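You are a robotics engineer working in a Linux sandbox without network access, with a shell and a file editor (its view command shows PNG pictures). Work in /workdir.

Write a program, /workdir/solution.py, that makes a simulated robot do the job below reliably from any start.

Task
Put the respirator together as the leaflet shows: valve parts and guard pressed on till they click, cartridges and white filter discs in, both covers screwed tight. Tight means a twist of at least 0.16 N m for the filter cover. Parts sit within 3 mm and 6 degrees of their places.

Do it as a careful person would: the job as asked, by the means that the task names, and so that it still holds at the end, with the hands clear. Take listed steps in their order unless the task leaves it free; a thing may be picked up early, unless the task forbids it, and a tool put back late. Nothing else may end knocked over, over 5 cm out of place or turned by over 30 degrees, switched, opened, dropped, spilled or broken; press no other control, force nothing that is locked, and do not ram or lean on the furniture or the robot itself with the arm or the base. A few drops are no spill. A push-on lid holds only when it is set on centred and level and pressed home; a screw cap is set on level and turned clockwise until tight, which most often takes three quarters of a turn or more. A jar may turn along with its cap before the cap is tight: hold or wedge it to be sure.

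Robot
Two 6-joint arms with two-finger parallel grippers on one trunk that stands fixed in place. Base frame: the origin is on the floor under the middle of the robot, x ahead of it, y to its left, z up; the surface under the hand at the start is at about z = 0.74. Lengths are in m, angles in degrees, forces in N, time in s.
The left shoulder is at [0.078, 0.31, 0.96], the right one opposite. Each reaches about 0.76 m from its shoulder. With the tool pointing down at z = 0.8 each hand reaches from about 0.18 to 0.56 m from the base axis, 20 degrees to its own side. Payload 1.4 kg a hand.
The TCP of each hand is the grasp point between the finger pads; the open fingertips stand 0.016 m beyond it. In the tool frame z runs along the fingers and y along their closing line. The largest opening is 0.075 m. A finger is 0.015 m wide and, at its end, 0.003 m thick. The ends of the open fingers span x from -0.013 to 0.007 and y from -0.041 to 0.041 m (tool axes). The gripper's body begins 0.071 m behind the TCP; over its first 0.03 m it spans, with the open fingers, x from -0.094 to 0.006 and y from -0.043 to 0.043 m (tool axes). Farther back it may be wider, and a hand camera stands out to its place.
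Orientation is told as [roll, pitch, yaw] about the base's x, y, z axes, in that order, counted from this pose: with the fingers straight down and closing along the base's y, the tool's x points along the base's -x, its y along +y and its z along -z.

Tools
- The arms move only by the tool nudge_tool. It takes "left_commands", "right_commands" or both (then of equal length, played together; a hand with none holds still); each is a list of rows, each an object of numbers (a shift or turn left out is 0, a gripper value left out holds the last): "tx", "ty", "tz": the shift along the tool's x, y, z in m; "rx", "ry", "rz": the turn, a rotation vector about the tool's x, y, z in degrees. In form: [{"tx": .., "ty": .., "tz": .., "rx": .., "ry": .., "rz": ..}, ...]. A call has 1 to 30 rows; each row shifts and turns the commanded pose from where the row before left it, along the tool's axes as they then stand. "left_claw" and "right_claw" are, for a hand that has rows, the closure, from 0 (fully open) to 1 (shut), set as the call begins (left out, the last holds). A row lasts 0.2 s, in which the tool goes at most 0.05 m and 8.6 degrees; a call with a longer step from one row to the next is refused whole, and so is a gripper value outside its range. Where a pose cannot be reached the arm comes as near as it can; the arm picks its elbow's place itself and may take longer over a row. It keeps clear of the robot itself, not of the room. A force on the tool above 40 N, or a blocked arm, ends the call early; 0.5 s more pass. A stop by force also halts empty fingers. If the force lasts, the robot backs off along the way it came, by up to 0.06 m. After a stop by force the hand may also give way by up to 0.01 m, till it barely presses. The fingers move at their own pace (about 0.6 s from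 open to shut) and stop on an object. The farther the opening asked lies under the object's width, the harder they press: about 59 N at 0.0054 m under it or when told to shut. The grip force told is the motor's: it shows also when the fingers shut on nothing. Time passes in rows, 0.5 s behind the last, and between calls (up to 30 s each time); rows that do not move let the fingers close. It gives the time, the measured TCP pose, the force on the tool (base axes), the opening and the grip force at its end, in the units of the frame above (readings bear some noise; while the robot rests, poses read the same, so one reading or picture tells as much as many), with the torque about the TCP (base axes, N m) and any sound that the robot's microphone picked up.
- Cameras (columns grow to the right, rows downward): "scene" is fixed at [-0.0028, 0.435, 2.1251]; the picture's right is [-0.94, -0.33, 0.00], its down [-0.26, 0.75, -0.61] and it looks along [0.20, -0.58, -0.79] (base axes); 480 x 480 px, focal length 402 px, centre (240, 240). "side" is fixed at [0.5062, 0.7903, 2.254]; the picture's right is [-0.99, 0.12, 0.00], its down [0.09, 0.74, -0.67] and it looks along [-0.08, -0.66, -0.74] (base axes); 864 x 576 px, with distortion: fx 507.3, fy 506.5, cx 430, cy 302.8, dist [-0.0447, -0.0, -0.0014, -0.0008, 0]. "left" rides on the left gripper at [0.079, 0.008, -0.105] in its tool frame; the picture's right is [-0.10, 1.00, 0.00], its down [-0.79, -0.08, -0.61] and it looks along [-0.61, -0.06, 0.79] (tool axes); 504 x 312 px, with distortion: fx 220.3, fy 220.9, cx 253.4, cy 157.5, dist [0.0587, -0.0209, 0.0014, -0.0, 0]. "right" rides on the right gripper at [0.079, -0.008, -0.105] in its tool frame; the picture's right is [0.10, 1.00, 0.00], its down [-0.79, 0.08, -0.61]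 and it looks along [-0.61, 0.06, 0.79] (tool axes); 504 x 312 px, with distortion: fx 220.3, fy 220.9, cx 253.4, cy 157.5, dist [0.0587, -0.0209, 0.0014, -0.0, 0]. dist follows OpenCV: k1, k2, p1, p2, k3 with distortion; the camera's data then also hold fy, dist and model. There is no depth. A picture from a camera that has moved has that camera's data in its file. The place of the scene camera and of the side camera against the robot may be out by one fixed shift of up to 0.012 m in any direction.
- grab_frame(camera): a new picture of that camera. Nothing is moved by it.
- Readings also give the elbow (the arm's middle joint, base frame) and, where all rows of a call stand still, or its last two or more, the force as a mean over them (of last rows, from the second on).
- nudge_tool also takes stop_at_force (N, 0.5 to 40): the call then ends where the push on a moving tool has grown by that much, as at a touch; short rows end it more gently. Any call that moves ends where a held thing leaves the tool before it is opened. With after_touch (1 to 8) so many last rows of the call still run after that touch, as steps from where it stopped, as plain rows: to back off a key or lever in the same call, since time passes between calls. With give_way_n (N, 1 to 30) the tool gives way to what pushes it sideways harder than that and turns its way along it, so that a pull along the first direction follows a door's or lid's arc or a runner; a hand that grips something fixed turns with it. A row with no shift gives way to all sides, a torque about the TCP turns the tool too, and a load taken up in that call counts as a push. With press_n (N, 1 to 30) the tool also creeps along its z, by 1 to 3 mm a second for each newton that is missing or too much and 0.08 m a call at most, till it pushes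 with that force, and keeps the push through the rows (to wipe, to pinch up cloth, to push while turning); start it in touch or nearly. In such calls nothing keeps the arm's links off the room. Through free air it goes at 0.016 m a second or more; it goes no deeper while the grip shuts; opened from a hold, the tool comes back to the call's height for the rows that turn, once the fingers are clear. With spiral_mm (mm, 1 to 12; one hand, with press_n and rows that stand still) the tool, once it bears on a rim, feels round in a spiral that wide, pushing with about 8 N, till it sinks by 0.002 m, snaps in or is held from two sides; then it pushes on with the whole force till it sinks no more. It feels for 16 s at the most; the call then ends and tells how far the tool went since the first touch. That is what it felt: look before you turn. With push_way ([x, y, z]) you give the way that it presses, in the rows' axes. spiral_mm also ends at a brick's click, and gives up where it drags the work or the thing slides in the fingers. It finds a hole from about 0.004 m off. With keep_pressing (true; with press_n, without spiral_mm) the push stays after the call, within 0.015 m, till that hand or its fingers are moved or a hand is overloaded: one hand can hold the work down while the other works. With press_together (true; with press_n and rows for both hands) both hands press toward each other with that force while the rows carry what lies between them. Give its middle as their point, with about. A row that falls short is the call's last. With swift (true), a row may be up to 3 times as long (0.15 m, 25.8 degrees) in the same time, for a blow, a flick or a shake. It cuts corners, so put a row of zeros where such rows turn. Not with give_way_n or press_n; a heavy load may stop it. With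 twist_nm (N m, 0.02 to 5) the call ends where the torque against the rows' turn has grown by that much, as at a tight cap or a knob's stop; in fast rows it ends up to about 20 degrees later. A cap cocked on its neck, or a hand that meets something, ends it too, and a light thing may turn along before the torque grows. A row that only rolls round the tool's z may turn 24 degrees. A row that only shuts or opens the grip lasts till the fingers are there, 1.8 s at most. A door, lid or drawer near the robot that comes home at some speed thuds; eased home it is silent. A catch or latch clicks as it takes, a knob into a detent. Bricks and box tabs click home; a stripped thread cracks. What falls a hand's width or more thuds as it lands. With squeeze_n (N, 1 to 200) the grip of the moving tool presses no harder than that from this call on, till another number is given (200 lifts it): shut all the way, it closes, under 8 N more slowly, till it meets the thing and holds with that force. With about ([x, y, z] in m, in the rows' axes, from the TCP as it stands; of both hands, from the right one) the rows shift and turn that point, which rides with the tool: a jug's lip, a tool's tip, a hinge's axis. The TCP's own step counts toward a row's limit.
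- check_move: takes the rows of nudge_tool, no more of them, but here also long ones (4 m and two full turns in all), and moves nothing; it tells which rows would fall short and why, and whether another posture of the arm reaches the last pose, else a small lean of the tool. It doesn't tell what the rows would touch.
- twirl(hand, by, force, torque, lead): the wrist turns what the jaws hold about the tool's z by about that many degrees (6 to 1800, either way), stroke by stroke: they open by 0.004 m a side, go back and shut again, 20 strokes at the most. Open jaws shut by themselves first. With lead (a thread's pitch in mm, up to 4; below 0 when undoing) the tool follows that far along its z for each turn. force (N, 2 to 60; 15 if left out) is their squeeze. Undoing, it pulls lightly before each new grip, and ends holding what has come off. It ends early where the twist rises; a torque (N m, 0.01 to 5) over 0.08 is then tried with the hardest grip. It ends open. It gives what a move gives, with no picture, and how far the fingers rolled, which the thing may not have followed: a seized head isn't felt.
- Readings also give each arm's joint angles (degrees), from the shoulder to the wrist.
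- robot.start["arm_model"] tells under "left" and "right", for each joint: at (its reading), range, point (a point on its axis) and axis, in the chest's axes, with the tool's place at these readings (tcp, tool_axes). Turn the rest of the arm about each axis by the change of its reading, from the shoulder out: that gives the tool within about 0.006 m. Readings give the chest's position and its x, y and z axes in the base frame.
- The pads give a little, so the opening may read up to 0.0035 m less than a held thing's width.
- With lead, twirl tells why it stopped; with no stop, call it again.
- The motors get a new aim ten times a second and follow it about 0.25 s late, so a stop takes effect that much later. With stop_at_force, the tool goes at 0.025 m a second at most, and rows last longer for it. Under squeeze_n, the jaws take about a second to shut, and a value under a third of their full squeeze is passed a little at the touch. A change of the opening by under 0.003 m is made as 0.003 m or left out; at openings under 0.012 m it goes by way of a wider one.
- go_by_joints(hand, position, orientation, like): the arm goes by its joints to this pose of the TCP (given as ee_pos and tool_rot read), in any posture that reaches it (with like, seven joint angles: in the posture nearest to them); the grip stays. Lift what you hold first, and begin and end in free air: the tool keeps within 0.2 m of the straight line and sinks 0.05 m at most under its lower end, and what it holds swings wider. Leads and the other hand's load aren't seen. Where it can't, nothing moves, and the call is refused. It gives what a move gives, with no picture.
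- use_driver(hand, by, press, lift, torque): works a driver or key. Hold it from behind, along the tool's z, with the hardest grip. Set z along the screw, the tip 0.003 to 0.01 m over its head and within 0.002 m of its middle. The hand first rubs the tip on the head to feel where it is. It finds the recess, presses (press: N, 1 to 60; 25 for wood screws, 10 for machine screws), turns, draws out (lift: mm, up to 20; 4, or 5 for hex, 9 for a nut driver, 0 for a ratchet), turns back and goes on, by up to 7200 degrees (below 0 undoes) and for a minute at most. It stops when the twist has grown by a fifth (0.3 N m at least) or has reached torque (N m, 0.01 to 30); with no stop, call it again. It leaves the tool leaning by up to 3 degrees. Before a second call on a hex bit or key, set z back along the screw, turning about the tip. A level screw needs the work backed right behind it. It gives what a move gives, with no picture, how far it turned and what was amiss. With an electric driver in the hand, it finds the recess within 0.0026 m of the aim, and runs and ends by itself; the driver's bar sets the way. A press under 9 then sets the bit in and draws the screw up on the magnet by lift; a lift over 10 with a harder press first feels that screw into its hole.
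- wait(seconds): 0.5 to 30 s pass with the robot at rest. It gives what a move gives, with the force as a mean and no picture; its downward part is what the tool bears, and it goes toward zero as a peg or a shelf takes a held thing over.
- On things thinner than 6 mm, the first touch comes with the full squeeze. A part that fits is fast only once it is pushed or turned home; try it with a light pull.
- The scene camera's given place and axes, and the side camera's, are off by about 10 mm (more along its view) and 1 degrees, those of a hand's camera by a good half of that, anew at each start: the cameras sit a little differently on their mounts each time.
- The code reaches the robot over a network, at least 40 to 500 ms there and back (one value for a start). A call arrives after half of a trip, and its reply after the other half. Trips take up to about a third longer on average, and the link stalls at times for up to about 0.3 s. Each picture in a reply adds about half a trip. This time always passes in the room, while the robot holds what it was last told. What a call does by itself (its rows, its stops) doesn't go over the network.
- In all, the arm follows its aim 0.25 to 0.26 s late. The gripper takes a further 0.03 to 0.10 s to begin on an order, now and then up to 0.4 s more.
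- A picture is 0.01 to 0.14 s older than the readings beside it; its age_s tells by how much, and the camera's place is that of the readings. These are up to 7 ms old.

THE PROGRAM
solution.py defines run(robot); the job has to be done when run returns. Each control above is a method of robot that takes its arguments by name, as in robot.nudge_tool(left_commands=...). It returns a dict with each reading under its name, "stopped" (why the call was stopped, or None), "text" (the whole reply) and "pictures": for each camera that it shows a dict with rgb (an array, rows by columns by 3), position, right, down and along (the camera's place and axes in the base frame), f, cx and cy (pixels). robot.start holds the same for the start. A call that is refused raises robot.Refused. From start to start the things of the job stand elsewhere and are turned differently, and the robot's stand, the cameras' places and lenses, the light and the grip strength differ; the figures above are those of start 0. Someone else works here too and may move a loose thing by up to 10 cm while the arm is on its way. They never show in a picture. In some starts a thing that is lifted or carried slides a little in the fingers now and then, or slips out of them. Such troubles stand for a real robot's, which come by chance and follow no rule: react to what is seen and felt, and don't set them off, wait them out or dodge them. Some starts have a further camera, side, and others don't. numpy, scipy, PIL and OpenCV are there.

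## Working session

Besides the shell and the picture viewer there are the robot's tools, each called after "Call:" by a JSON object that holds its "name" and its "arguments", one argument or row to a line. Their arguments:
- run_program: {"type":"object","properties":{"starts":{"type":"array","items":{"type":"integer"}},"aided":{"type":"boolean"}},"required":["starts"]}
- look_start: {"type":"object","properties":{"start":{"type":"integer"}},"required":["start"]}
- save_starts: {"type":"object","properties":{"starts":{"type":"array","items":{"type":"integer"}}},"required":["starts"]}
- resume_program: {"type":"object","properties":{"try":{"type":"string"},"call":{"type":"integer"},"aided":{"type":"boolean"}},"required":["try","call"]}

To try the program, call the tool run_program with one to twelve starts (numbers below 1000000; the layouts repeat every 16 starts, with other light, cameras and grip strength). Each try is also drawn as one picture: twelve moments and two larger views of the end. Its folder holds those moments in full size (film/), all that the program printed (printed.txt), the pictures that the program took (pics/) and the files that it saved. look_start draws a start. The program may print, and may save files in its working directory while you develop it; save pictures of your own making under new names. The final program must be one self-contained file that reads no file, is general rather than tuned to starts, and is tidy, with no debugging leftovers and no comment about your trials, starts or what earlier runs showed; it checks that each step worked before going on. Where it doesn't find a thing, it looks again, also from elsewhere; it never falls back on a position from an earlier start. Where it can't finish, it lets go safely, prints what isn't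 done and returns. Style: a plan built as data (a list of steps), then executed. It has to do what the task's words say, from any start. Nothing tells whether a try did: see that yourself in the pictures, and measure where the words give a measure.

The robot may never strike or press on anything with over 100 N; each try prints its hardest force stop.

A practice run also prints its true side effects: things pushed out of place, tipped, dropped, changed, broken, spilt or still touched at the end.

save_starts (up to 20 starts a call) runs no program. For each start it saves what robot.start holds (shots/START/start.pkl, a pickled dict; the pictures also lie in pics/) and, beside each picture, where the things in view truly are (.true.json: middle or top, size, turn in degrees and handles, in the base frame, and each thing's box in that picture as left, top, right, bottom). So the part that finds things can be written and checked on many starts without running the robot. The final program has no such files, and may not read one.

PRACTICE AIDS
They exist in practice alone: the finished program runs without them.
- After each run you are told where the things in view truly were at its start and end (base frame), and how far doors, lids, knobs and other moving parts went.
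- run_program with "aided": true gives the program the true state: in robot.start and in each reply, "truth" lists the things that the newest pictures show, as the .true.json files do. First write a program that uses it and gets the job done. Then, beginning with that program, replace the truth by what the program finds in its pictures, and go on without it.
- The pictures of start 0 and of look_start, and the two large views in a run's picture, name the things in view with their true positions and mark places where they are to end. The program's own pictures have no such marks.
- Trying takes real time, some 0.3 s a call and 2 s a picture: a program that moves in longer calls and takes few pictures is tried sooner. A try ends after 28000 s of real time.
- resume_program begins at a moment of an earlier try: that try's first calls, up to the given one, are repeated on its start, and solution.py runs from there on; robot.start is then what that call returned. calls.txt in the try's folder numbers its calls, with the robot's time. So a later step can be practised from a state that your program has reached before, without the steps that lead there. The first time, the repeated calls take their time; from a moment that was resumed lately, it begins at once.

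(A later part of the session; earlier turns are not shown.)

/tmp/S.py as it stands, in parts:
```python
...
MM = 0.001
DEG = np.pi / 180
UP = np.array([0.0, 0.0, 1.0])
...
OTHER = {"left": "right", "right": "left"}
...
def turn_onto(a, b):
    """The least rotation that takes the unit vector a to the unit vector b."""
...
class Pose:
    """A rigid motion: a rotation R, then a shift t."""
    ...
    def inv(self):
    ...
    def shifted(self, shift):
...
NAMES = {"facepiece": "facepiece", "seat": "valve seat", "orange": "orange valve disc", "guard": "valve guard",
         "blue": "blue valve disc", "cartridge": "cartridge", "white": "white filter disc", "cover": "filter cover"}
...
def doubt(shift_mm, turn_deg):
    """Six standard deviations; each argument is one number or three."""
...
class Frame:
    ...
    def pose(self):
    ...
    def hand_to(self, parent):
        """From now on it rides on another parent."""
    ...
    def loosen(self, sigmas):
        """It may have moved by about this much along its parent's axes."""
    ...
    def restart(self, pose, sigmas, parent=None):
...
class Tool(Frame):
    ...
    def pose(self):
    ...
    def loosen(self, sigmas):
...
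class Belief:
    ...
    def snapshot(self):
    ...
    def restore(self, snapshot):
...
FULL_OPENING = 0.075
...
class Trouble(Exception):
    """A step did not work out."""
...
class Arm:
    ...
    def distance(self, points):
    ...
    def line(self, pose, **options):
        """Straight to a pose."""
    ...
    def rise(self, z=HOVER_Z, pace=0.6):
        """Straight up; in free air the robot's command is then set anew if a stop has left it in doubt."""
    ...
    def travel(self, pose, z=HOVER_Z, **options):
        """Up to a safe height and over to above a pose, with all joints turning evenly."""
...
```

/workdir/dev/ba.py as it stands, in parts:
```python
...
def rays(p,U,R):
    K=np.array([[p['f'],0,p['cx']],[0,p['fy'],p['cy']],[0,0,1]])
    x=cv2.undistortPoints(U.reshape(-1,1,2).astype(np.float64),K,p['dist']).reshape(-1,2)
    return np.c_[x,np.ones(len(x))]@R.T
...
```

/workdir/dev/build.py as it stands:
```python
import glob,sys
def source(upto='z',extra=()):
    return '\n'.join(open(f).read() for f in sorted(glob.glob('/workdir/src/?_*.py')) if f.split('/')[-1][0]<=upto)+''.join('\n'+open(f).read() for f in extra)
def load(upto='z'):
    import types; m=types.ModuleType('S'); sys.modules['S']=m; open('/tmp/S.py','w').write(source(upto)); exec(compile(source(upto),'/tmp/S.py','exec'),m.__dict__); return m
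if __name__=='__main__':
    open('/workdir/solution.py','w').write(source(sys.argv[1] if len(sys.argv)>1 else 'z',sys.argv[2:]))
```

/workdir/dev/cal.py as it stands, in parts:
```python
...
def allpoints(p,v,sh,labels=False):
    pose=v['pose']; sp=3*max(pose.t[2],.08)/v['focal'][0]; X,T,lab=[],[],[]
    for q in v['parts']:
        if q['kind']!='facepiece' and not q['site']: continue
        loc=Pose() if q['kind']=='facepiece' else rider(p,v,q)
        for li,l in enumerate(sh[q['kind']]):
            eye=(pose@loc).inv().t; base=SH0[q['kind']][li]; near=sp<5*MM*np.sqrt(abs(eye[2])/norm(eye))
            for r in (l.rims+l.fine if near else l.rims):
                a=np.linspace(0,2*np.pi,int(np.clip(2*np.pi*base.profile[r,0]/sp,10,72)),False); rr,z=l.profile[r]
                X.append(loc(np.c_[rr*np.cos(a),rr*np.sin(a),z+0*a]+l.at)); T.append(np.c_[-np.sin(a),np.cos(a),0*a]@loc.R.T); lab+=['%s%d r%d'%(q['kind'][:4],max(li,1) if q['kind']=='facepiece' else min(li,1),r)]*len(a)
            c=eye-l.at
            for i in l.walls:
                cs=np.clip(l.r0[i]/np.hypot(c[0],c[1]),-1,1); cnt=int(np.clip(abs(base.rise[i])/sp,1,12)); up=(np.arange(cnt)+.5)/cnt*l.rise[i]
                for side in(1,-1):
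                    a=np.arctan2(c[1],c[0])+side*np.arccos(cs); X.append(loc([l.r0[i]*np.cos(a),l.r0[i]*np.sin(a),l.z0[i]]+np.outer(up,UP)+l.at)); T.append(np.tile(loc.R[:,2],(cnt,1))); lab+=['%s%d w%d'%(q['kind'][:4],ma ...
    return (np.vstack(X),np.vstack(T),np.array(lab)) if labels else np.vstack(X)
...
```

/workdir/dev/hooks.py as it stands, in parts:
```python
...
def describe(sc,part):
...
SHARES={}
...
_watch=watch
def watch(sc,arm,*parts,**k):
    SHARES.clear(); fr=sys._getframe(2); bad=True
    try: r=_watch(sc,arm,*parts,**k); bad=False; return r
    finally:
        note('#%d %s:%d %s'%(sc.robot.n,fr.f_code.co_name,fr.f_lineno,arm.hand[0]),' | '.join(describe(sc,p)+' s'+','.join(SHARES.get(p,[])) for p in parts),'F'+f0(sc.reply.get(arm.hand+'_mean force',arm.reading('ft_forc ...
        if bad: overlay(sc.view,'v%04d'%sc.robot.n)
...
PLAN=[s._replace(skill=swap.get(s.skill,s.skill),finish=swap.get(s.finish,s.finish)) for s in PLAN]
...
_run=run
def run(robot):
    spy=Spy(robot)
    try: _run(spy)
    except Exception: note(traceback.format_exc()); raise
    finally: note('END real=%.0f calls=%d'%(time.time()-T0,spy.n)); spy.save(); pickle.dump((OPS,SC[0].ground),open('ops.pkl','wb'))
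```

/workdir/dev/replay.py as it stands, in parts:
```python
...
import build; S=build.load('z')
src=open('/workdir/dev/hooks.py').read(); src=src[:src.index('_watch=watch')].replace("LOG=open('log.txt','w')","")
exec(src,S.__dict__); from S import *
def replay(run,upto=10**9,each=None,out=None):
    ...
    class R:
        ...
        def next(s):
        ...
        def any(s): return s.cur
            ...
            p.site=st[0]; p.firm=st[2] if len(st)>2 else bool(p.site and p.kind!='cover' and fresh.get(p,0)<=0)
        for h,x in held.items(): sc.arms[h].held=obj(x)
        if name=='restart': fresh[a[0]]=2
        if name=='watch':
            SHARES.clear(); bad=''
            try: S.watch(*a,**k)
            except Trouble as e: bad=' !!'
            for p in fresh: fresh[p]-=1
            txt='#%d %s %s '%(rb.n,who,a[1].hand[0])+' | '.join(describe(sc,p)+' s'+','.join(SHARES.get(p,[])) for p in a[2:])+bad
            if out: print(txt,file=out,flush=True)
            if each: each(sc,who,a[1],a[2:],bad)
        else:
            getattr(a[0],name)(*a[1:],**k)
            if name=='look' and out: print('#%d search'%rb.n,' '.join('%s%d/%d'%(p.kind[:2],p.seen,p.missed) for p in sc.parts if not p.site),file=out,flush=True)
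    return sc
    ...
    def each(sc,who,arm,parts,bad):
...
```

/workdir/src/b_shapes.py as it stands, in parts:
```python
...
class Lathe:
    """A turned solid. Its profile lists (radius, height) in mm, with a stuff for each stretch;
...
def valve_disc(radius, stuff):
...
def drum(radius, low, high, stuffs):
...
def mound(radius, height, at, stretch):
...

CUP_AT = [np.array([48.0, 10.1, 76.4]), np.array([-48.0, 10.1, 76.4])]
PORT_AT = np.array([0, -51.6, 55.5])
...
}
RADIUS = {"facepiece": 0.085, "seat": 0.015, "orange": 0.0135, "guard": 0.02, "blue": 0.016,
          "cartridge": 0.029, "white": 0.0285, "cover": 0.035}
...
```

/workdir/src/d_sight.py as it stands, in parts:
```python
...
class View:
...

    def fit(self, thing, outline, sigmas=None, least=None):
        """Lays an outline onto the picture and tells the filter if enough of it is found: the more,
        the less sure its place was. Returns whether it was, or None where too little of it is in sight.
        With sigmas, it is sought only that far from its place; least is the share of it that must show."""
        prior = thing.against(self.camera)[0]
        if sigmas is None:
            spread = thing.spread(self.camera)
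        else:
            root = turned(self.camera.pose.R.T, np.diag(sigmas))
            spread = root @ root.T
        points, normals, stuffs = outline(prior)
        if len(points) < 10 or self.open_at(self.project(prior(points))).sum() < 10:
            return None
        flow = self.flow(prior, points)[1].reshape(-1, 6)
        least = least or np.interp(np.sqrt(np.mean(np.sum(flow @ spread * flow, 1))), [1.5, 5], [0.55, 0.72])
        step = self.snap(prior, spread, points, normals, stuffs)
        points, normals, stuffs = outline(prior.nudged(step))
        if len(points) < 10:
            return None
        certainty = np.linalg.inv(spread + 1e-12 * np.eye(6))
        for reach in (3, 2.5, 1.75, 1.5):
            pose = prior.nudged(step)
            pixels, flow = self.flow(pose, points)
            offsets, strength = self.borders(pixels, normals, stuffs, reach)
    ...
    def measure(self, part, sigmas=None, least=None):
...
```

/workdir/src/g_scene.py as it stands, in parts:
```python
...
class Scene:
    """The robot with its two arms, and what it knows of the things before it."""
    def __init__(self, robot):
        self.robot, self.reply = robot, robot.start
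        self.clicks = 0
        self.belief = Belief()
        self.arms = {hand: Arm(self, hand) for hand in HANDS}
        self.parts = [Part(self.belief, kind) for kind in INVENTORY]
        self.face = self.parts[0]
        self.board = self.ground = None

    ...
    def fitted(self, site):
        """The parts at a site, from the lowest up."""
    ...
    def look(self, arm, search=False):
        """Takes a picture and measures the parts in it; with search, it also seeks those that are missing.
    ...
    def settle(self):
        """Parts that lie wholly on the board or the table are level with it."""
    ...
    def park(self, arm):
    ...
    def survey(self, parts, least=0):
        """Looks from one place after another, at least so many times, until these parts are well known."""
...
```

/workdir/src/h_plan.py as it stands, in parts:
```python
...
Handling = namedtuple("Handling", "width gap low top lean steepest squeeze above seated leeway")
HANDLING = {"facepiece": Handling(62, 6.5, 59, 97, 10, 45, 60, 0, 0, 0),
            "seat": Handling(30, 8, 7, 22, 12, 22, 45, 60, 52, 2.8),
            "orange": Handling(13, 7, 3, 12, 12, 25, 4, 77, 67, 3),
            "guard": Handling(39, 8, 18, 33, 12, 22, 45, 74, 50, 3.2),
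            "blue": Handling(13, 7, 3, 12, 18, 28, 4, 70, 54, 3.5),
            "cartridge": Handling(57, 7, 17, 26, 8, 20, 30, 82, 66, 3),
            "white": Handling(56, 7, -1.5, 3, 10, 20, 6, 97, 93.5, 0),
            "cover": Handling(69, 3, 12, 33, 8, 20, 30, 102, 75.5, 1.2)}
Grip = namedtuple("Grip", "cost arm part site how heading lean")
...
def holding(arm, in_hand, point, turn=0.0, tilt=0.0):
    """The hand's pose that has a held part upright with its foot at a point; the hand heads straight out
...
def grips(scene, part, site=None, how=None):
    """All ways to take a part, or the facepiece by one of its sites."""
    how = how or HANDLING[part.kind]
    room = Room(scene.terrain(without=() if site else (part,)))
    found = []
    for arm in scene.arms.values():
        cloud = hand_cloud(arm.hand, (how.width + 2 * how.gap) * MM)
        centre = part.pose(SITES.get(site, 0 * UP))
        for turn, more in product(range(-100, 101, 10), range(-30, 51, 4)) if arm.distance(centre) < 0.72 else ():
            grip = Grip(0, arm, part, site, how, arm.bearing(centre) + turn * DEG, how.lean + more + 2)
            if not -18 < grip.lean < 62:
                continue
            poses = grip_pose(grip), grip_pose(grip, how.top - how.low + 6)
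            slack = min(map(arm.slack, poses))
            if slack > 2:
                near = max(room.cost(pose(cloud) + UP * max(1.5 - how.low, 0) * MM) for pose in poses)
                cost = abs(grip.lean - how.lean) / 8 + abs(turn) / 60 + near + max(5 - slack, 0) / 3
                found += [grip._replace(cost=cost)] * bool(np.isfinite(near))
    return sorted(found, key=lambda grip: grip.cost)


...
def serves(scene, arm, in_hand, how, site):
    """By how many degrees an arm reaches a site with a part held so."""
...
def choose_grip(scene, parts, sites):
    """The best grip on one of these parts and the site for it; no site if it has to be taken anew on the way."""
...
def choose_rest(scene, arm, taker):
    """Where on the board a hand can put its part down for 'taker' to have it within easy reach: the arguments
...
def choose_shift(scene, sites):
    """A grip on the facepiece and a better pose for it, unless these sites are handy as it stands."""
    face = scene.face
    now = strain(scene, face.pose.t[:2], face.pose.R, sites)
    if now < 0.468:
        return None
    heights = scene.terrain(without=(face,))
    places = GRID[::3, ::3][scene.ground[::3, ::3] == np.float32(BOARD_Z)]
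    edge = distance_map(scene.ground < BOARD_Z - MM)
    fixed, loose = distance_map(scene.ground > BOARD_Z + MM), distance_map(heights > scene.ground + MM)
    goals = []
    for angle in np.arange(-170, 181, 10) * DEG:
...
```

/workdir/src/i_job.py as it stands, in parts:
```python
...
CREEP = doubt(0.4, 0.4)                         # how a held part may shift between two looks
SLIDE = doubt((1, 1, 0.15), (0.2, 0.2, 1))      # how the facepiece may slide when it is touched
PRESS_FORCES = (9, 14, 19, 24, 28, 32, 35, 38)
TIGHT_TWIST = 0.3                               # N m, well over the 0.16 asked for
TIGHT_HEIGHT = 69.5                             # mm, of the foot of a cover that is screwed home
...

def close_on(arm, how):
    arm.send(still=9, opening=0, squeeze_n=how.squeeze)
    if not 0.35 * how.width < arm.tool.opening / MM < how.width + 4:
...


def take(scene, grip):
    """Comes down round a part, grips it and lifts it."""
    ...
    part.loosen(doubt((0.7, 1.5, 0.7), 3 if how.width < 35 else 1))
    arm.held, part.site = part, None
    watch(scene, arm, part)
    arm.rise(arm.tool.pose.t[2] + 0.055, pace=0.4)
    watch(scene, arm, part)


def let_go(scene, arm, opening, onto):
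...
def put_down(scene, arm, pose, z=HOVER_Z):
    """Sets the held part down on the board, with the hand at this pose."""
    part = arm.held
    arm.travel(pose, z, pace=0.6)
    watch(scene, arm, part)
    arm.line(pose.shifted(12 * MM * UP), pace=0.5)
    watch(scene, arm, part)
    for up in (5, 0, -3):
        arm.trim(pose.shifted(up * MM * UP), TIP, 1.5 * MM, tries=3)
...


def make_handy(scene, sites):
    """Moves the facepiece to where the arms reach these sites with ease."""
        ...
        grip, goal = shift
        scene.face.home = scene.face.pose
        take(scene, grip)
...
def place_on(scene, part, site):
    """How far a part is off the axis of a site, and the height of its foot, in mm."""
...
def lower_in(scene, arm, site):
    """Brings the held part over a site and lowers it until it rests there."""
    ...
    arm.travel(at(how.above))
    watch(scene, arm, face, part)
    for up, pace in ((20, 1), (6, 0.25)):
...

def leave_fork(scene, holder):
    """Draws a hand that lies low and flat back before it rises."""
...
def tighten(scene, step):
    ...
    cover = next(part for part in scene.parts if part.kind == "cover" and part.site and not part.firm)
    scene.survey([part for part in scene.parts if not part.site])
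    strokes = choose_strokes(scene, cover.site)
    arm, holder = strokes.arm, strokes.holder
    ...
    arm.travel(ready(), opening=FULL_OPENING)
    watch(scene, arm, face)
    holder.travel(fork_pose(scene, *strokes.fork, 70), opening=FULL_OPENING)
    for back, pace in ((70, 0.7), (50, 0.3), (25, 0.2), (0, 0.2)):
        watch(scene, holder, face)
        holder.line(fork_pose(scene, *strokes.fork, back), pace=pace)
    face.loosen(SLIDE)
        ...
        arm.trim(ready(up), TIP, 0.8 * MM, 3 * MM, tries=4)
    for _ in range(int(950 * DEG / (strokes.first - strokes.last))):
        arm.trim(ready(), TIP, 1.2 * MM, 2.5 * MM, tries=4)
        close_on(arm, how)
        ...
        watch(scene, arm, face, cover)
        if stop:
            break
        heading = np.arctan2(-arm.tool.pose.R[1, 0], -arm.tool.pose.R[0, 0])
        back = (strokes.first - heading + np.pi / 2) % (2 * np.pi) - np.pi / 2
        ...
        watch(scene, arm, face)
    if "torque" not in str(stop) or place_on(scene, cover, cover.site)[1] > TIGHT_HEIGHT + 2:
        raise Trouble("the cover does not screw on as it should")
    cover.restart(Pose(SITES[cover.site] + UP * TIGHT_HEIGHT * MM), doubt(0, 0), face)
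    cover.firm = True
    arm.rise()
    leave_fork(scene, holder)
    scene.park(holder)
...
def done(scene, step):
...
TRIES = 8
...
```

```bash
cd /workdir; sed -i "s/pose=v\['pose'\]; sp=3\*max(pose.t\[2\],.08)/pose=v['pose']; sp=3*max(v['pose0'].t[2],.08)/; s/near=sp<5\*MM\*np.sqrt(abs(eye\[2\])\/norm(eye))/e0=v['pose0'].inv().t-[0,0,.066]; near=sp<5*MM*np.sqrt(abs(e0[2])\/norm(e0))/" dev/cal.py; export OMP_NUM_THREADS=1; time python3 dev/cal.py 2.5,2,2,1.5 2>&1 | tail -20 | sed 's/np.float64//g'
```

```text
iter 0 mean share 0.770 max step 0.88
iter 1 mean share 0.805 max step 0.51
iter 2 mean share 0.820 max step 0.40
iter 3 mean share 0.829 max step 0.17
cx=48.05(0.18) cy=10.08(0.68) cz=78.08(0.28) ci=30.79(0.13) co=31.27(0.13) cl=51.73(0.31) py=-51.60(0.67) pz=56.26(0.66) pi=12.70(0.34) po=16.26(0.43) ps=50.09(0.47) pw=19.55(0.10) seat_r=15.41(0.14) seat_t=13.97(0.36) seat_l=5.13(0.38) seat_h=8.54(0.12) seat_hr=2.79(0.18) o_r=13.79(0.25) o_k=5.80(0.58) o_t=11.42(0.78) o_f=-0.20(0.47) g_r=19.68(0.09) g_t=32.62(0.30) b_r=16.07(0.36) b_k=6.23(0.33) b_t=12.20(0.42) b_f=1.70(0.52) c_t=25.83(0.32) c_r=28.55(0.22) c_w=29.16(0.14) c_b=24.33(0.35) c_o=24.47(0.09) w_r=28.25(0.23) w_t=4.27(0.38) w_z=92.48(0.39) v_r=34.65(0.25) v_t=31.83(0.51) v_i=25.47(0.21) v_f=0.16(0.64) 43x=0.11(0.18) 43y=-0.27(0.14) 44x=-0.03(0.17) 44y=-0.08(0.15) 46x=0.41(0.30) 46y=-0.25(0.26) 45x=0.79(0.25) 45y=0.92(0.24) 41x=-0.18(0.23) 41y=-0.15(0.44)
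blue0 r3 bn n167 good 0.96 med -0.03 str 13; cart0 r10 rm n528 good 0.89 med 0.08 str 26; cart0 r11 mx n223 good 0.66 med -0.06 str 9; cart0 r12 cm n927 good 0.77 med 0.03 str 18; cart0 r12 mx n173 good 0.58 med -0.10 str 7; cart0 r4 rm n155 good 0.92 med 0.11 str 23; cart0 r5 rm n216 good 0.93 med 0.11 str 24; cart0 r6 rm n263 good 0.94 med 0.10 str 24; cart0 r7 rm n329 good 0.95 med 0.12 str 24; cart0 r8 rm n385 good 0.93 med 0.02 str 23; cart0 r9 rm n449 good 0.90 med 0.05 str 23; cart0 w12 cn n319 good 0.05 med -1.53 str 0; cove0 r1 tx n886 good 0.62 med -0.09 str 14; cove0 r2 tx n600 good 0.99 med 0.06 str 29; cove0 r3 tk n294 good 0.98 med 0.23 str 26; cove0 w2 td n161 good 0.91 med 0.44 str 13; cove0 w2 tx n171 good 0.96 med 0.47 str 41; face1 r2 bk n154 good 0.82 med -0.25 str 11; face1 r2 ck n996 good 0.68 med 0.61 str 5; face1 r2 nk n7840 good 0.83 med 0.04 str 24; face1 r2 nx n275 good 0.97 med 0.05 str 62; face1 r3 kd n464 good 0.49 med -0.58 str 10; face1 r3 kx n4079 good 0.89 med -0.33 str 41; face1 r3 nx n290 good 0.96 med -0.23 str 62; face1 r4 kd n1758 good 0.68 med 0.03 str 5; face1 r4 kx n2222 good 0.92 med -0.16 str 20; face1 w3 kd n775 good 0.60 med -0.64 str 5; face1 w3 kx n1849 good 0.94 med -0.03 str 26; face2 r5 kd n508 good 0.92 med -0.09 str 20; face2 w5 kd n640 good 0.75 med -0.39 str 14; face2 w5 kx n319 good 0.99 med -0.14 str 22; guar0 r1 kd n288 good 0.86 med 0.14 str 11; guar0 r1 kx n1216 good 0.88 med -0.13 str 24; guar0 w1 kd n729 good 0.75 med -0.51 str 10; guar0 w1 kx n756 good 0.93 med -0.15 str 24; oran0 r3 ow n197 good 0.98 med -0.01 str 21; seat0 r3 wd n212 good 0.63 med -0.31 str 10; seat0 r4 wk n528 good 0.99 med 0.00 str 28; seat1 r1 rw n469 good 1.00 med -0.01 str 62; whit0 r1 wx n458 good 0.87 med 0.10 str 22; whit0 r2 wm n540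 good 0.67 med -0.23 str 20; 
lowest [('4', 845, (0.35)), ('4', 841, (0.42)), ('4', 671, (0.49)), ('4', 962, (0.69)), ('4', 349, (0.7)), ('4', 160, (0.7)), ('4', 133, (0.72)), ('4', 50, (0.73)), ('4', 795, (0.75)), ('4', 803, (0.76)), ('4', 761, (0.77)), ('4', 763, (0.77))]
real	1m11.512s
user	1m10.663s
sys	0m0.185s
```

```bash
cd /workdir; python3 - <<'EOF'
s=open('src/b_shapes.py').read()
old=s[s.index('CUP_AT = '):s.index('RADIUS = {')]
new='''CUP_AT = [np.array([48.0, 10.0, 78.0]), np.array([-48.0, 10.0, 78.0])]
PORT_AT = np.array([0, -51.6, 56.6])
PORT, CUPS = ("port",), ("first cup", "second cup")
SITES = {site: at * [MM, MM, 0] for site, at in zip(PORT + CUPS, [PORT_AT] + CUP_AT)}
RUBBER, KNOB = ("orange", "blue"), 12.6 * MM
RING_RADII = (5, 10, 15, 20, 24.45)
SHAPES = {
    "facepiece": [Lathe([(0, -26), (30.6, -26), (30.6, 0), (31.2, 0), (31.2, -26.2), (27, -26.3), (15, -58)],
                        "nnkkkk", [2, 3, 4], [3], at) for at in CUP_AT]
    + [Lathe([(0, -7), (12.6, -7), (12.6, 0), (16.2, 0), (16.2, -6.4), (19.5, -6.4), (19.5, -25), (19.5, -45)],
             "nnkkkkk", [2, 3, 5], [3, 5], PORT_AT),
       mound(56.4, 35.3, (0, -15.5, 13.5), 0.93), mound(38.4, 56.8, (0, 15.8, 1.6), 1.42)],
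    "seat": [Lathe([(0, 22), (2.7, 22), (2.7, 14), (15.1, 14), (15.1, 5), (11.5, 5), (11.5, 0), (0, 0)],
                   "w" * 7, [3, 4, 6], [3, 5])]
    + [Lathe([(0, 14.05), (2.8, 14.05)], "r", [1], at=(8.5 * np.cos(a), 8.5 * np.sin(a), 0))
       for a in np.arange(6) * 60 * DEG],
    "orange": valve_disc(13.5, "o"),
    "guard": drum(19.65, 0, 32.6, "kkk"),
    "blue": valve_disc(15.9, "b"),
    "cartridge": [Lathe([(0, 26)] + [(r + d, 26) for r in RING_RADII for d in (-1, 1)]
                        + [(28.5, 26), (28.9, 24.2), (28.9, 2), (28.9, 0), (0, 0)],
                        "mr" * 5 + "mmcmx", range(11, 14), [12], fine=range(3, 11))],
    "white": drum(28.2, 0, 3.1, "www"),
    "cover": [Lathe([(0, 31.9), (25.4, 31.9), (34.7, 31.9), (34.7, 0), (31.5, 0)], "xttt", [1, 2, 3], [2])],
}
'''
open('src/b_shapes.py','w').write(s.replace(old,new))
EOF
export OMP_NUM_THREADS=1; (python3 dev/replay.py 029_start4 > /tmp/a.txt & python3 dev/replay.py 029_start1 > /tmp/b.txt; wait); cat /tmp/a.txt /tmp/b.txt; grep -c '!!' /tmp/rp_029_start4.txt
```

```text
seat      held left  n  7  out/side/z (-0.0 -0.3 -0.1) sd (0.4 0.3 0.6) share min 0.83 face 0.85
seat      on   left  n  1  out/side/z (-0.1 0.8 0.2) sd (0.0 0.0 0.0) share min 1.00 face 0.70
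orange    held left  n  9  out/side/z (-1.0 -0.1 -1.3) sd (0.4 0.6 0.8) share min 1.00 face 0.81
orange    on   left  n  1  out/side/z (0.4 -0.1 -1.2) sd (0.0 0.0 0.0) share min 1.00 face 0.72
guard     held left  n 43  out/side/z (-0.8 0.2 -0.6) sd (0.6 0.5 0.3) share min 0.20 face 0.67
guard     on   left  n  1  out/side/z (0.0 1.0 -1.1) sd (0.0 0.0 0.0) share min 0.68 face 0.63
blue      held right n  9  out/side/z (0.1 -0.1 -1.3) sd (0.3 0.5 0.4) share min 0.77 face 0.84
blue      on   right n  1  out/side/z (0.6 1.1 -0.4) sd (0.0 0.0 0.0) share min 1.00 face 0.83
blue      held left  n 15  out/side/z (-1.5 -0.4 -0.4) sd (0.3 0.5 0.8) share min 0.78 face 0.62
blue      on   left  n  1  out/side/z (0.3 -0.3 -1.2) sd (0.0 0.0 0.0) share min 1.00 face 0.80
cartridge held right n  9  out/side/z (0.5 0.4 -1.1) sd (0.4 0.7 0.7) share min 0.90 face 0.76
cartridge on   right n  1  out/side/z (0.2 0.4 -1.3) sd (0.0 0.0 0.0) share min 0.89 face 0.81
cartridge held left  n 10  out/side/z (1.0 -0.7 -1.7) sd (0.5 0.6 1.5) share min 0.89 face 0.60
cartridge on   left  n  1  out/side/z (0.2 -0.9 -1.4) sd (0.0 0.0 0.0) share min 0.92 face 0.83
white     held right n  3  out/side/z (0.6 0.0 0.3) sd (0.3 0.8 0.1) share min 0.70 face 0.59
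white     on   right n  1  out/side/z (-0.7 0.4 0.4) sd (0.0 0.0 0.0) share min 0.96 face 0.80
white     held left  n  6  out/side/z (-0.8 -0.2 -0.7) sd (0.3 0.4 0.7) share min 0.74 face 0.65
white     on   left  n  1  out/side/z (-2.5 -0.1 0.6) sd (0.0 0.0 0.0) share min 0.85 face 0.70
cover     held right n  7  out/side/z (-0.1 1.3 -0.2) sd (0.4 0.4 0.3) share min 0.73 face 0.62
cover     on   right n 17  out/side/z (0.2 0.4 0.9) sd (0.4 0.4 0.7) share min 0.86 face 0.40
seat      held right n  7  out/side/z (-0.3 -0.2 0.5) sd (0.3 0.3 0.4) share min 0.93 face 0.82
seat      on   right n  1  out/side/z (0.6 0.2 -0.2) sd (0.0 0.0 0.0) share min 1.00 face 0.84
orange    held right n 14  out/side/z (-0.3 0.7 -1.6) sd (0.5 0.4 0.7) share min 0.80 face 0.88
orange    on   right n  1  out/side/z (-0.4 0.7 -1.4) sd (0.0 0.0 0.0) share min 1.00 face 0.75
guard     held right n 11  out/side/z (-0.2 -0.1 -0.8) sd (0.6 0.4 0.3) share min 0.67 face 0.82
guard     on   right n  1  out/side/z (0.7 1.3 -0.5) sd (0.0 0.0 0.0) share min 0.86 face 0.78
blue      held right n 10  out/side/z (-0.6 0.6 -0.5) sd (1.0 0.6 1.3) share min 0.93 face 0.78
blue      on   right n  1  out/side/z (0.1 0.4 -0.2) sd (0.0 0.0 0.0) share min 1.00 face 0.84
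2
```

```bash
cd /workdir; python3 - <<'EOF'
import re
def sub(path,old,new,count=1):
    s=open(path).read(); assert old in s,(path,old); open(path,'w').write(s.replace(old,new,count))
# sight: an easier share for the facepiece
sub('src/d_sight.py','''        least = least or np.interp(np.sqrt(np.mean(np.sum(flow @ spread * flow, 1))), [1.5, 5], [0.55, 0.72])
''','''        unsure = np.sqrt(np.mean(np.sum(flow @ spread * flow, 1)))
        least = least or np.interp(unsure, [1.5, 5], [0.5, 0.6] if len(points) > 150 else [0.55, 0.72])
''')
j='src/i_job.py'
s=open(j).read()
a,b=s.index('def watch('),s.index('def close_on(')
s=s[:a]+'''def watch(scene, arm, *parts, least=None):
    """Looks how the held part sits, and whether these others are still about where they were thought to be."""
    if arm.held:
        arm.held.loosen(CREEP)
    shown = scene.look(arm)
    for part in parts + (arm.held,):
        if part and shown[part] is False:
            share, before = scene.view.shares[part], scene.belief.snapshot()
            part.loosen(doubt(3, 8) if part is arm.held else doubt((4, 4, 0.3), (0.3, 0.3, 5)))
            if scene.view.measure(part, least=least or np.clip(share + 0.12, 0.55, 0.72)):
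                part.missed = 0
                continue
            scene.belief.restore(before)
            if part is not arm.held and not least:
                if share < 0.4:
                    raise Trouble(f"the {NAMES[part.kind]} has moved")
                part.missed = 0


'''+s[b:]
s=s.replace('''    arm.held, part.site = part, None
    watch(scene, arm, part)
    arm.rise(arm.tool.pose.t[2] + 0.055, pace=0.4)
    watch(scene, arm, part)
''','''    arm.held, part.site = part, None
    watch(scene, arm)
    arm.rise(arm.tool.pose.t[2] + 0.055, pace=0.4)
    watch(scene, arm)
''')
s=s.replace('''    arm.travel(pose, z, pace=0.6)
    watch(scene, arm, part)
    arm.line(pose.shifted(12 * MM * UP), pace=0.5)
    watch(scene, arm, part)
''','''    arm.travel(pose, z, pace=0.6)
    watch(scene, arm)
    arm.line(pose.shifted(12 * MM * UP), pace=0.5)
    watch(scene, arm)
''')
s=s.replace('''def make_handy(scene, sites):''','''def unload(scene, arm, taker):
    """Frees a hand: the facepiece goes back to its place, another part to where 'taker' reaches it."""
    if arm.held is scene.face:
        put_down(scene, arm, scene.face_stood @ scene.face.local.inv(), arm.tool.pose.t[2])
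    else:
        put_down(scene, arm, holding(arm, arm.held.local, *choose_rest(scene, arm, taker)))


def make_handy(scene, sites):''')
s=s.replace("scene.face.home = scene.face.pose","scene.face_stood = scene.face.pose")
s=s.replace("watch(scene, arm, face, part)","watch(scene, arm, face)")
s=s.replace('''        watch(scene, arm, face)
    for aside in [(0, 0)''','''        watch(scene, arm, face)
    if part.missed > 2:
        raise Trouble(f"the {NAMES[part.kind]} has slipped")
    for aside in [(0, 0)''')
a,b=s.index('def fit('),s.index('def leave_fork(')
s=s[:a]+'''def leave_on(scene, arm, site):
    """Lets go of the part at a site and checks that it sits there."""
    part, face = arm.held, scene.face
    how = HANDLING[part.kind]
    let_go(scene, arm, min((how.width + 10) * MM, FULL_OPENING), face)
    seated = Pose(SITES[site] + UP * how.seated * MM, turn_onto(part.local.R[:, 2], UP) @ part.local.R)
    part.restart(seated, doubt((3, 3, 0.4) if part.kind == "white" else (0.6, 0.6, 3), 2), face)
    face.loosen(SLIDE)
    part.site, part.missed = site, 0
    watch(scene, arm, face)
    arm.rise()
    watch(scene, arm, face)
    off, height = place_on(scene, part, site)
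    if part.kind in CLICKING:
        part.restart(seated, doubt(0, 0), face)
    elif part.missed > 1 or off > 2.4 or height > how.seated + how.leeway:
        part.hand_to(None)
        part.loosen(doubt(4, 6))
        part.site = None
        raise Trouble(f"the {NAMES[part.kind]} does not sit in its place")
    elif part.kind == "cartridge":
        part.restart(Pose([*part.local.t[:2], seated.t[2]]), doubt(0, 0), face)
    part.firm = part.kind not in ("white", "cover")


def fit(scene, step):
    """Fits one part of a kind, or at least brings it nearer to that."""
    free = [site for site in step.sites if all(part.kind != step.kind for part in scene.fitted(site))]
    arm = next((arm for arm in scene.arms.values() if arm.held), None)
    if arm and arm.held is scene.face:
        return unload(scene, arm, arm)
    scene.survey([part for part in scene.parts if not part.site and not (arm and part is arm.held)])
    if not arm:
        scene.settle()
        make_handy(scene, step.sites)
        grip = choose_grip(scene, [part for part in scene.parts if part.kind == step.kind and not part.site], free)[0]
        take(scene, grip)
        arm = grip.arm
    part, how = arm.held, HANDLING[arm.held.kind]
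    axis = part.local.R[:, 2]
    handy = (part.kind == step.kind and part.missed < 3 and abs(axis[1]) < 0.2
             and -3 < np.arctan2(-axis[0], -axis[2]) / DEG < how.steepest + 5)
    sites = [site for site in free if handy and serves(scene, arm, part.local, how, site) > 0]
    if not sites:
        places = np.array([scene.face.pose(SITES[site]) for site in free])
        return unload(scene, arm, min(scene.arms.values(), key=lambda each: each.distance(places).min()))
    site = min(sites, key=lambda site: arm.distance(scene.face.pose(SITES[site])))
    scene.park(scene.arms[OTHER[arm.hand]])
    lower_in(scene, arm, site)
    if step.finish:
        step.finish(scene, arm, site)
    leave_on(scene, arm, site)


'''+s[b:]
s=s.replace('''    scene.survey([part for part in scene.parts if not part.site])
    strokes =''','''    for arm in scene.arms.values():
        if arm.held:
            unload(scene, arm, arm)
    scene.survey([part for part in scene.parts if not part.site])
    make_handy(scene, CUPS)
    strokes =''')
s=s.replace("        watch(scene, holder, face)\n","        watch(scene, holder, face, least=0.35)\n")
s=s.replace('''    for _ in range(int(950 * DEG / (strokes.first - strokes.last))):
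''','''    stops = 0
    for _ in range(int(950 * DEG / (strokes.first - strokes.last)) + 2):
''')
s=s.replace('''        if stop:
            break
        heading''','''        stops = (stops + 1) * ("torque" in str(stop))
        if stops == 2:
            break
        heading''')
s=s.replace('''    if "torque" not in str(stop) or place_on''','''    if stops < 2 or place_on''')
s=s.replace('''    cover.restart(Pose(SITES[cover.site] + UP * TIGHT_HEIGHT * MM), doubt(0, 0), face)
    cover.firm = True
''','''    cover.restart(Pose(SITES[cover.site] + UP * TIGHT_HEIGHT * MM), doubt(0, 0), face)
    for part in scene.fitted(cover.site):
        part.firm = True
''')
a=s.index('def run(robot):')
s=s[:a]+'''def attempt(scene, text, skill, *arguments):
    try:
        skill(scene, *arguments)
    except (Trouble, scene.robot.Refused) as trouble:
        print(f"{text}: {trouble}")
        return False
    return True


def run(robot):
    scene, tries = Scene(robot), dict.fromkeys(PLAN, 0)
    while True:
        step = next((step for step in PLAN if not done(scene, step)), None)
        if step is None or tries[step] == TRIES:
            break
        tries[step] += 1
        if not attempt(scene, step.text, step.skill, step):
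            any(attempt(scene, "get clear", recover) for _ in range(3))
    for arm in scene.arms.values():
        for _ in range(3):
            if arm.held:
                attempt(scene, "put down what is in hand", unload, arm, arm)
        attempt(scene, "draw back", Scene.park, arm)
    left = [step.text for step in PLAN if not done(scene, step)]
    print("Not done: " + "; ".join(left) if left else "The respirator is put together.")
'''
s=s.replace('TIGHT_TWIST = 0.3 ','CLICKING = ("seat", "orange", "guard", "blue")\nTIGHT_TWIST = 0.3 ')
open(j,'w').write(s)
sub('src/g_scene.py','self.board = self.ground = None','self.board = self.ground = self.view = self.face_stood = None')
sub('src/h_plan.py','if now < 0.468:','if now < (0.485 if any(part.kind == "white" and part.site for part in scene.parts) else 0.468):')
h='src/h_plan.py'
sub(h,'"seat": Handling(30, 8, 7, 22, 12, 22, 45, 60, 52, 2.8)','"seat": Handling(30, 8, 7, 22, 12, 22, 45, 61, 52, 4)')
sub(h,'"guard": Handling(39, 8, 18, 33, 12, 22, 45, 74, 50, 3.2)','"guard": Handling(39, 8, 18, 33, 12, 22, 45, 75, 50, 4)')
sub(h,'"cartridge": Handling(57, 7, 17, 26, 8, 20, 30, 82, 66, 3)','"cartridge": Handling(57, 7, 17, 26, 8, 20, 30, 82.5, 66, 3)')
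sub(h,'"white": Handling(56, 7, -1.5, 3, 10, 20, 6, 97, 93.5, 0)','"white": Handling(56, 7, -1.5, 3, 10, 20, 6, 97, 93.5, 2)')
sub(h,'"cover": Handling(69, 3, 12, 33, 8, 20, 30, 102, 75.5, 1.2)','"cover": Handling(69, 3, 12, 33, 8, 20, 30, 102, 75.5, 1.8)')
d='dev/hooks.py'
sub(d,"' | '.join(describe(sc,p)+' s'+','.join(SHARES.get(p,[])) for p in parts),'F'","' | '.join(describe(sc,p)+' s'+','.join(SHARES.get(p,[])) for p in parts+tuple(q for q in sc.parts if q not in parts and (q is arm.held or fr.f_code.co_name=='leave_on' and q.site and not q.firm))),'F'")
sub('dev/replay.py',"for p in a[2:])+bad","for p in a[2:]+[q for q in sc.parts if q not in a[2:] and (q is a[1].held or who=='leave_on' and q.site and not q.firm)])+bad")
sub('dev/replay.py',"if each: each(sc,who,a[1],a[2:],bad)","if each: each(sc,who,a[1],a[2:]+[q for q in sc.parts if q not in a[2:] and (q is a[1].held or who=='leave_on' and q.site and not q.firm)],bad)")
EOF
bash dev/lg.sh 029_start4 30 80 150 | head -60
```

```text
#32 take:1403 l seat(368 82 762) t1 err(-11 -4 1) t0 s96 F(-1 1 0) w46.2
#34 take:1406 l seat(368 82 762) t1 err(-11 -4 1) t0 s99 F(1 -1 2) w46.2
#36 take:1406 l seat(368 81 762) t2 err(-11 -5 1) t0 s86 F(0 0 0) w46.2
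 trim (-1.8 1.2 -2.8) -> (-0.3 0.2 0.3) 1
#38 take:1408 l seat(368 81 762) t2 err(-11 -5 1) t0 s81 F(-1 1 2) w46.2
 trim (-0.5 0.2 -6.2) -> (-0.7 0.4 -0.2) 1
 trim (-0.9 0.5 -6.5) -> (-0.5 0.3 -0.6) 2
 trim (-0.7 0.3 -6.9) -> (-0.7 0.4 -0.2) 1
#43 take:1411 l seat(368 81 762) t2 err(-11 -5 1) t0 s77 F(-2 1 2) w46.2
 #44 close_on F(-1.6 1.1 1.8) Tz -0.05 moved(-0.5 0.4 -0.7) yaw -0 w29.1 g40
#45 take:1418 l seat(368 81 761) t2 err(-11 -6 0) t0 s70 F(-2 1 2) w29.1
#47 take:1420 l seat(368 81 812) t2 err(-10 -6 -0) t0 s76 F(-0 1 -3) w29.1
>> #47 li port in hand(0.3 0.1 23.9)(-11 -0 -56) t=65 real=61
#50 li:1473 l f t0 y-90 s76 | seat on(-1.4 -0.4 137.4) t0.9 true(-3.0 -1.4 139.0) t1 s69 F(-7 6 -2) w29.1
#52 li:1476 l f t0 y-90 s82 | seat on(1.2 1.6 78.1) t1.2 true(-1.0 -0.4 81.0) t2 s64 F(5 -3 -1) w29.1
#54 li:1476 l f t0 y-90 s82 | seat on(1.1 1.3 65.2) t1.5 true(-1.0 -1.4 68.0) t2 s61 F(6 -5 1) w28.8
 trim (-1.4 1.1 -5.1) -> (0.3 -0.0 0.4) 3
#58 li:1480 l f t0 y-90 s81 | seat on(0.3 -0.1 59.8) t1.2 true(-2.0 -2.4 63.0) t1 s62 F(3 -2 1) w28.8
 trim (-0.0 0.3 -3.8) -> (0.4 -0.2 0.1) 2
#61 li:1486 l f t0 y-90 s79 | seat on(0.1 -0.1 56.4) t1.1 true(-2.0 -2.4 60.0) t1 s63 F(-6 6 1) w28.8
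 trim (-0.0 0.1 -4.4) -> (-1.6 1.3 0.5) 3
#65 li:1486 l f t0 y-92 s84 | seat on(1.3 2.1 50.6) t1.8 true(-0.2 -0.4 54.0) t2 s62 F(7 -4 -0) w28.8
#67 li:1493 l f t0 y-92 s74 | seat on(2.2 3.4 49.5) t1.6 true(-0.2 -0.4 53.0) t2 s72 F(5 -3 5) w28.8
>> #67 press_home  t=87 real=99
 #68 press_home F(3.2 -2.5 8.9) Tz 0.00 moved(-0.7 0.5 -1.3) yaw 0 w28.8 g40
 #69 press_home F(-2.2 2.1 11.9) Tz -0.01 moved(-1.0 0.5 -1.3) yaw -0 w28.8 g41
 #70 press_home F(-1.6 0.7 16.9) Tz 0.01 moved(-0.3 0.2 -1.2) yaw 0 w28.8 g41
 #71 nudge_tool {'heard': 'snap'}
 #71 press_home F(-1.7 0.2 21.3) Tz 0.02 moved(-0.6 -0.2 -1.9) yaw -0 w28.8 g40
 #72 press_home F(-1.5 1.2 -0.9) Tz 0.00 moved(0.5 0.0 5.3) yaw 0 w28.8 g41
 #73 relax F(3.7 -3.0 0.4) Tz 0.00 moved(0.0 -0.0 -0.1) yaw 0 w28.8 g40
#75 fit:1566 l f t0 y-92 s72 F(-3 2 -1) w39.9
#77 fit:1568 l f t0 y-92 s67 | seat on(0.4 0.7 50.7) t1.3 true(0.8 -0.4 52.0) t0 s86 F(-7 6 -2) w39.9
>> #77 fit press the orange disc onto the seat's pin t=103 real=138
>> #78 take left orange lean 12 turn 0 cost 7.4 t=103 real=139
#80 take:1403 l oran(362 29 754) t1 err(-12 -5 0) t0 s100 F(4 -4 1) w27.0
```

```bash
cd /workdir; python3 dev/build.py z dev/hooks.py; python3 -m pyflakes solution.py 2>/dev/null | head; python3 -c "
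import ast;ast.parse(open('solution.py').read())"
```

```text
(no output)
```

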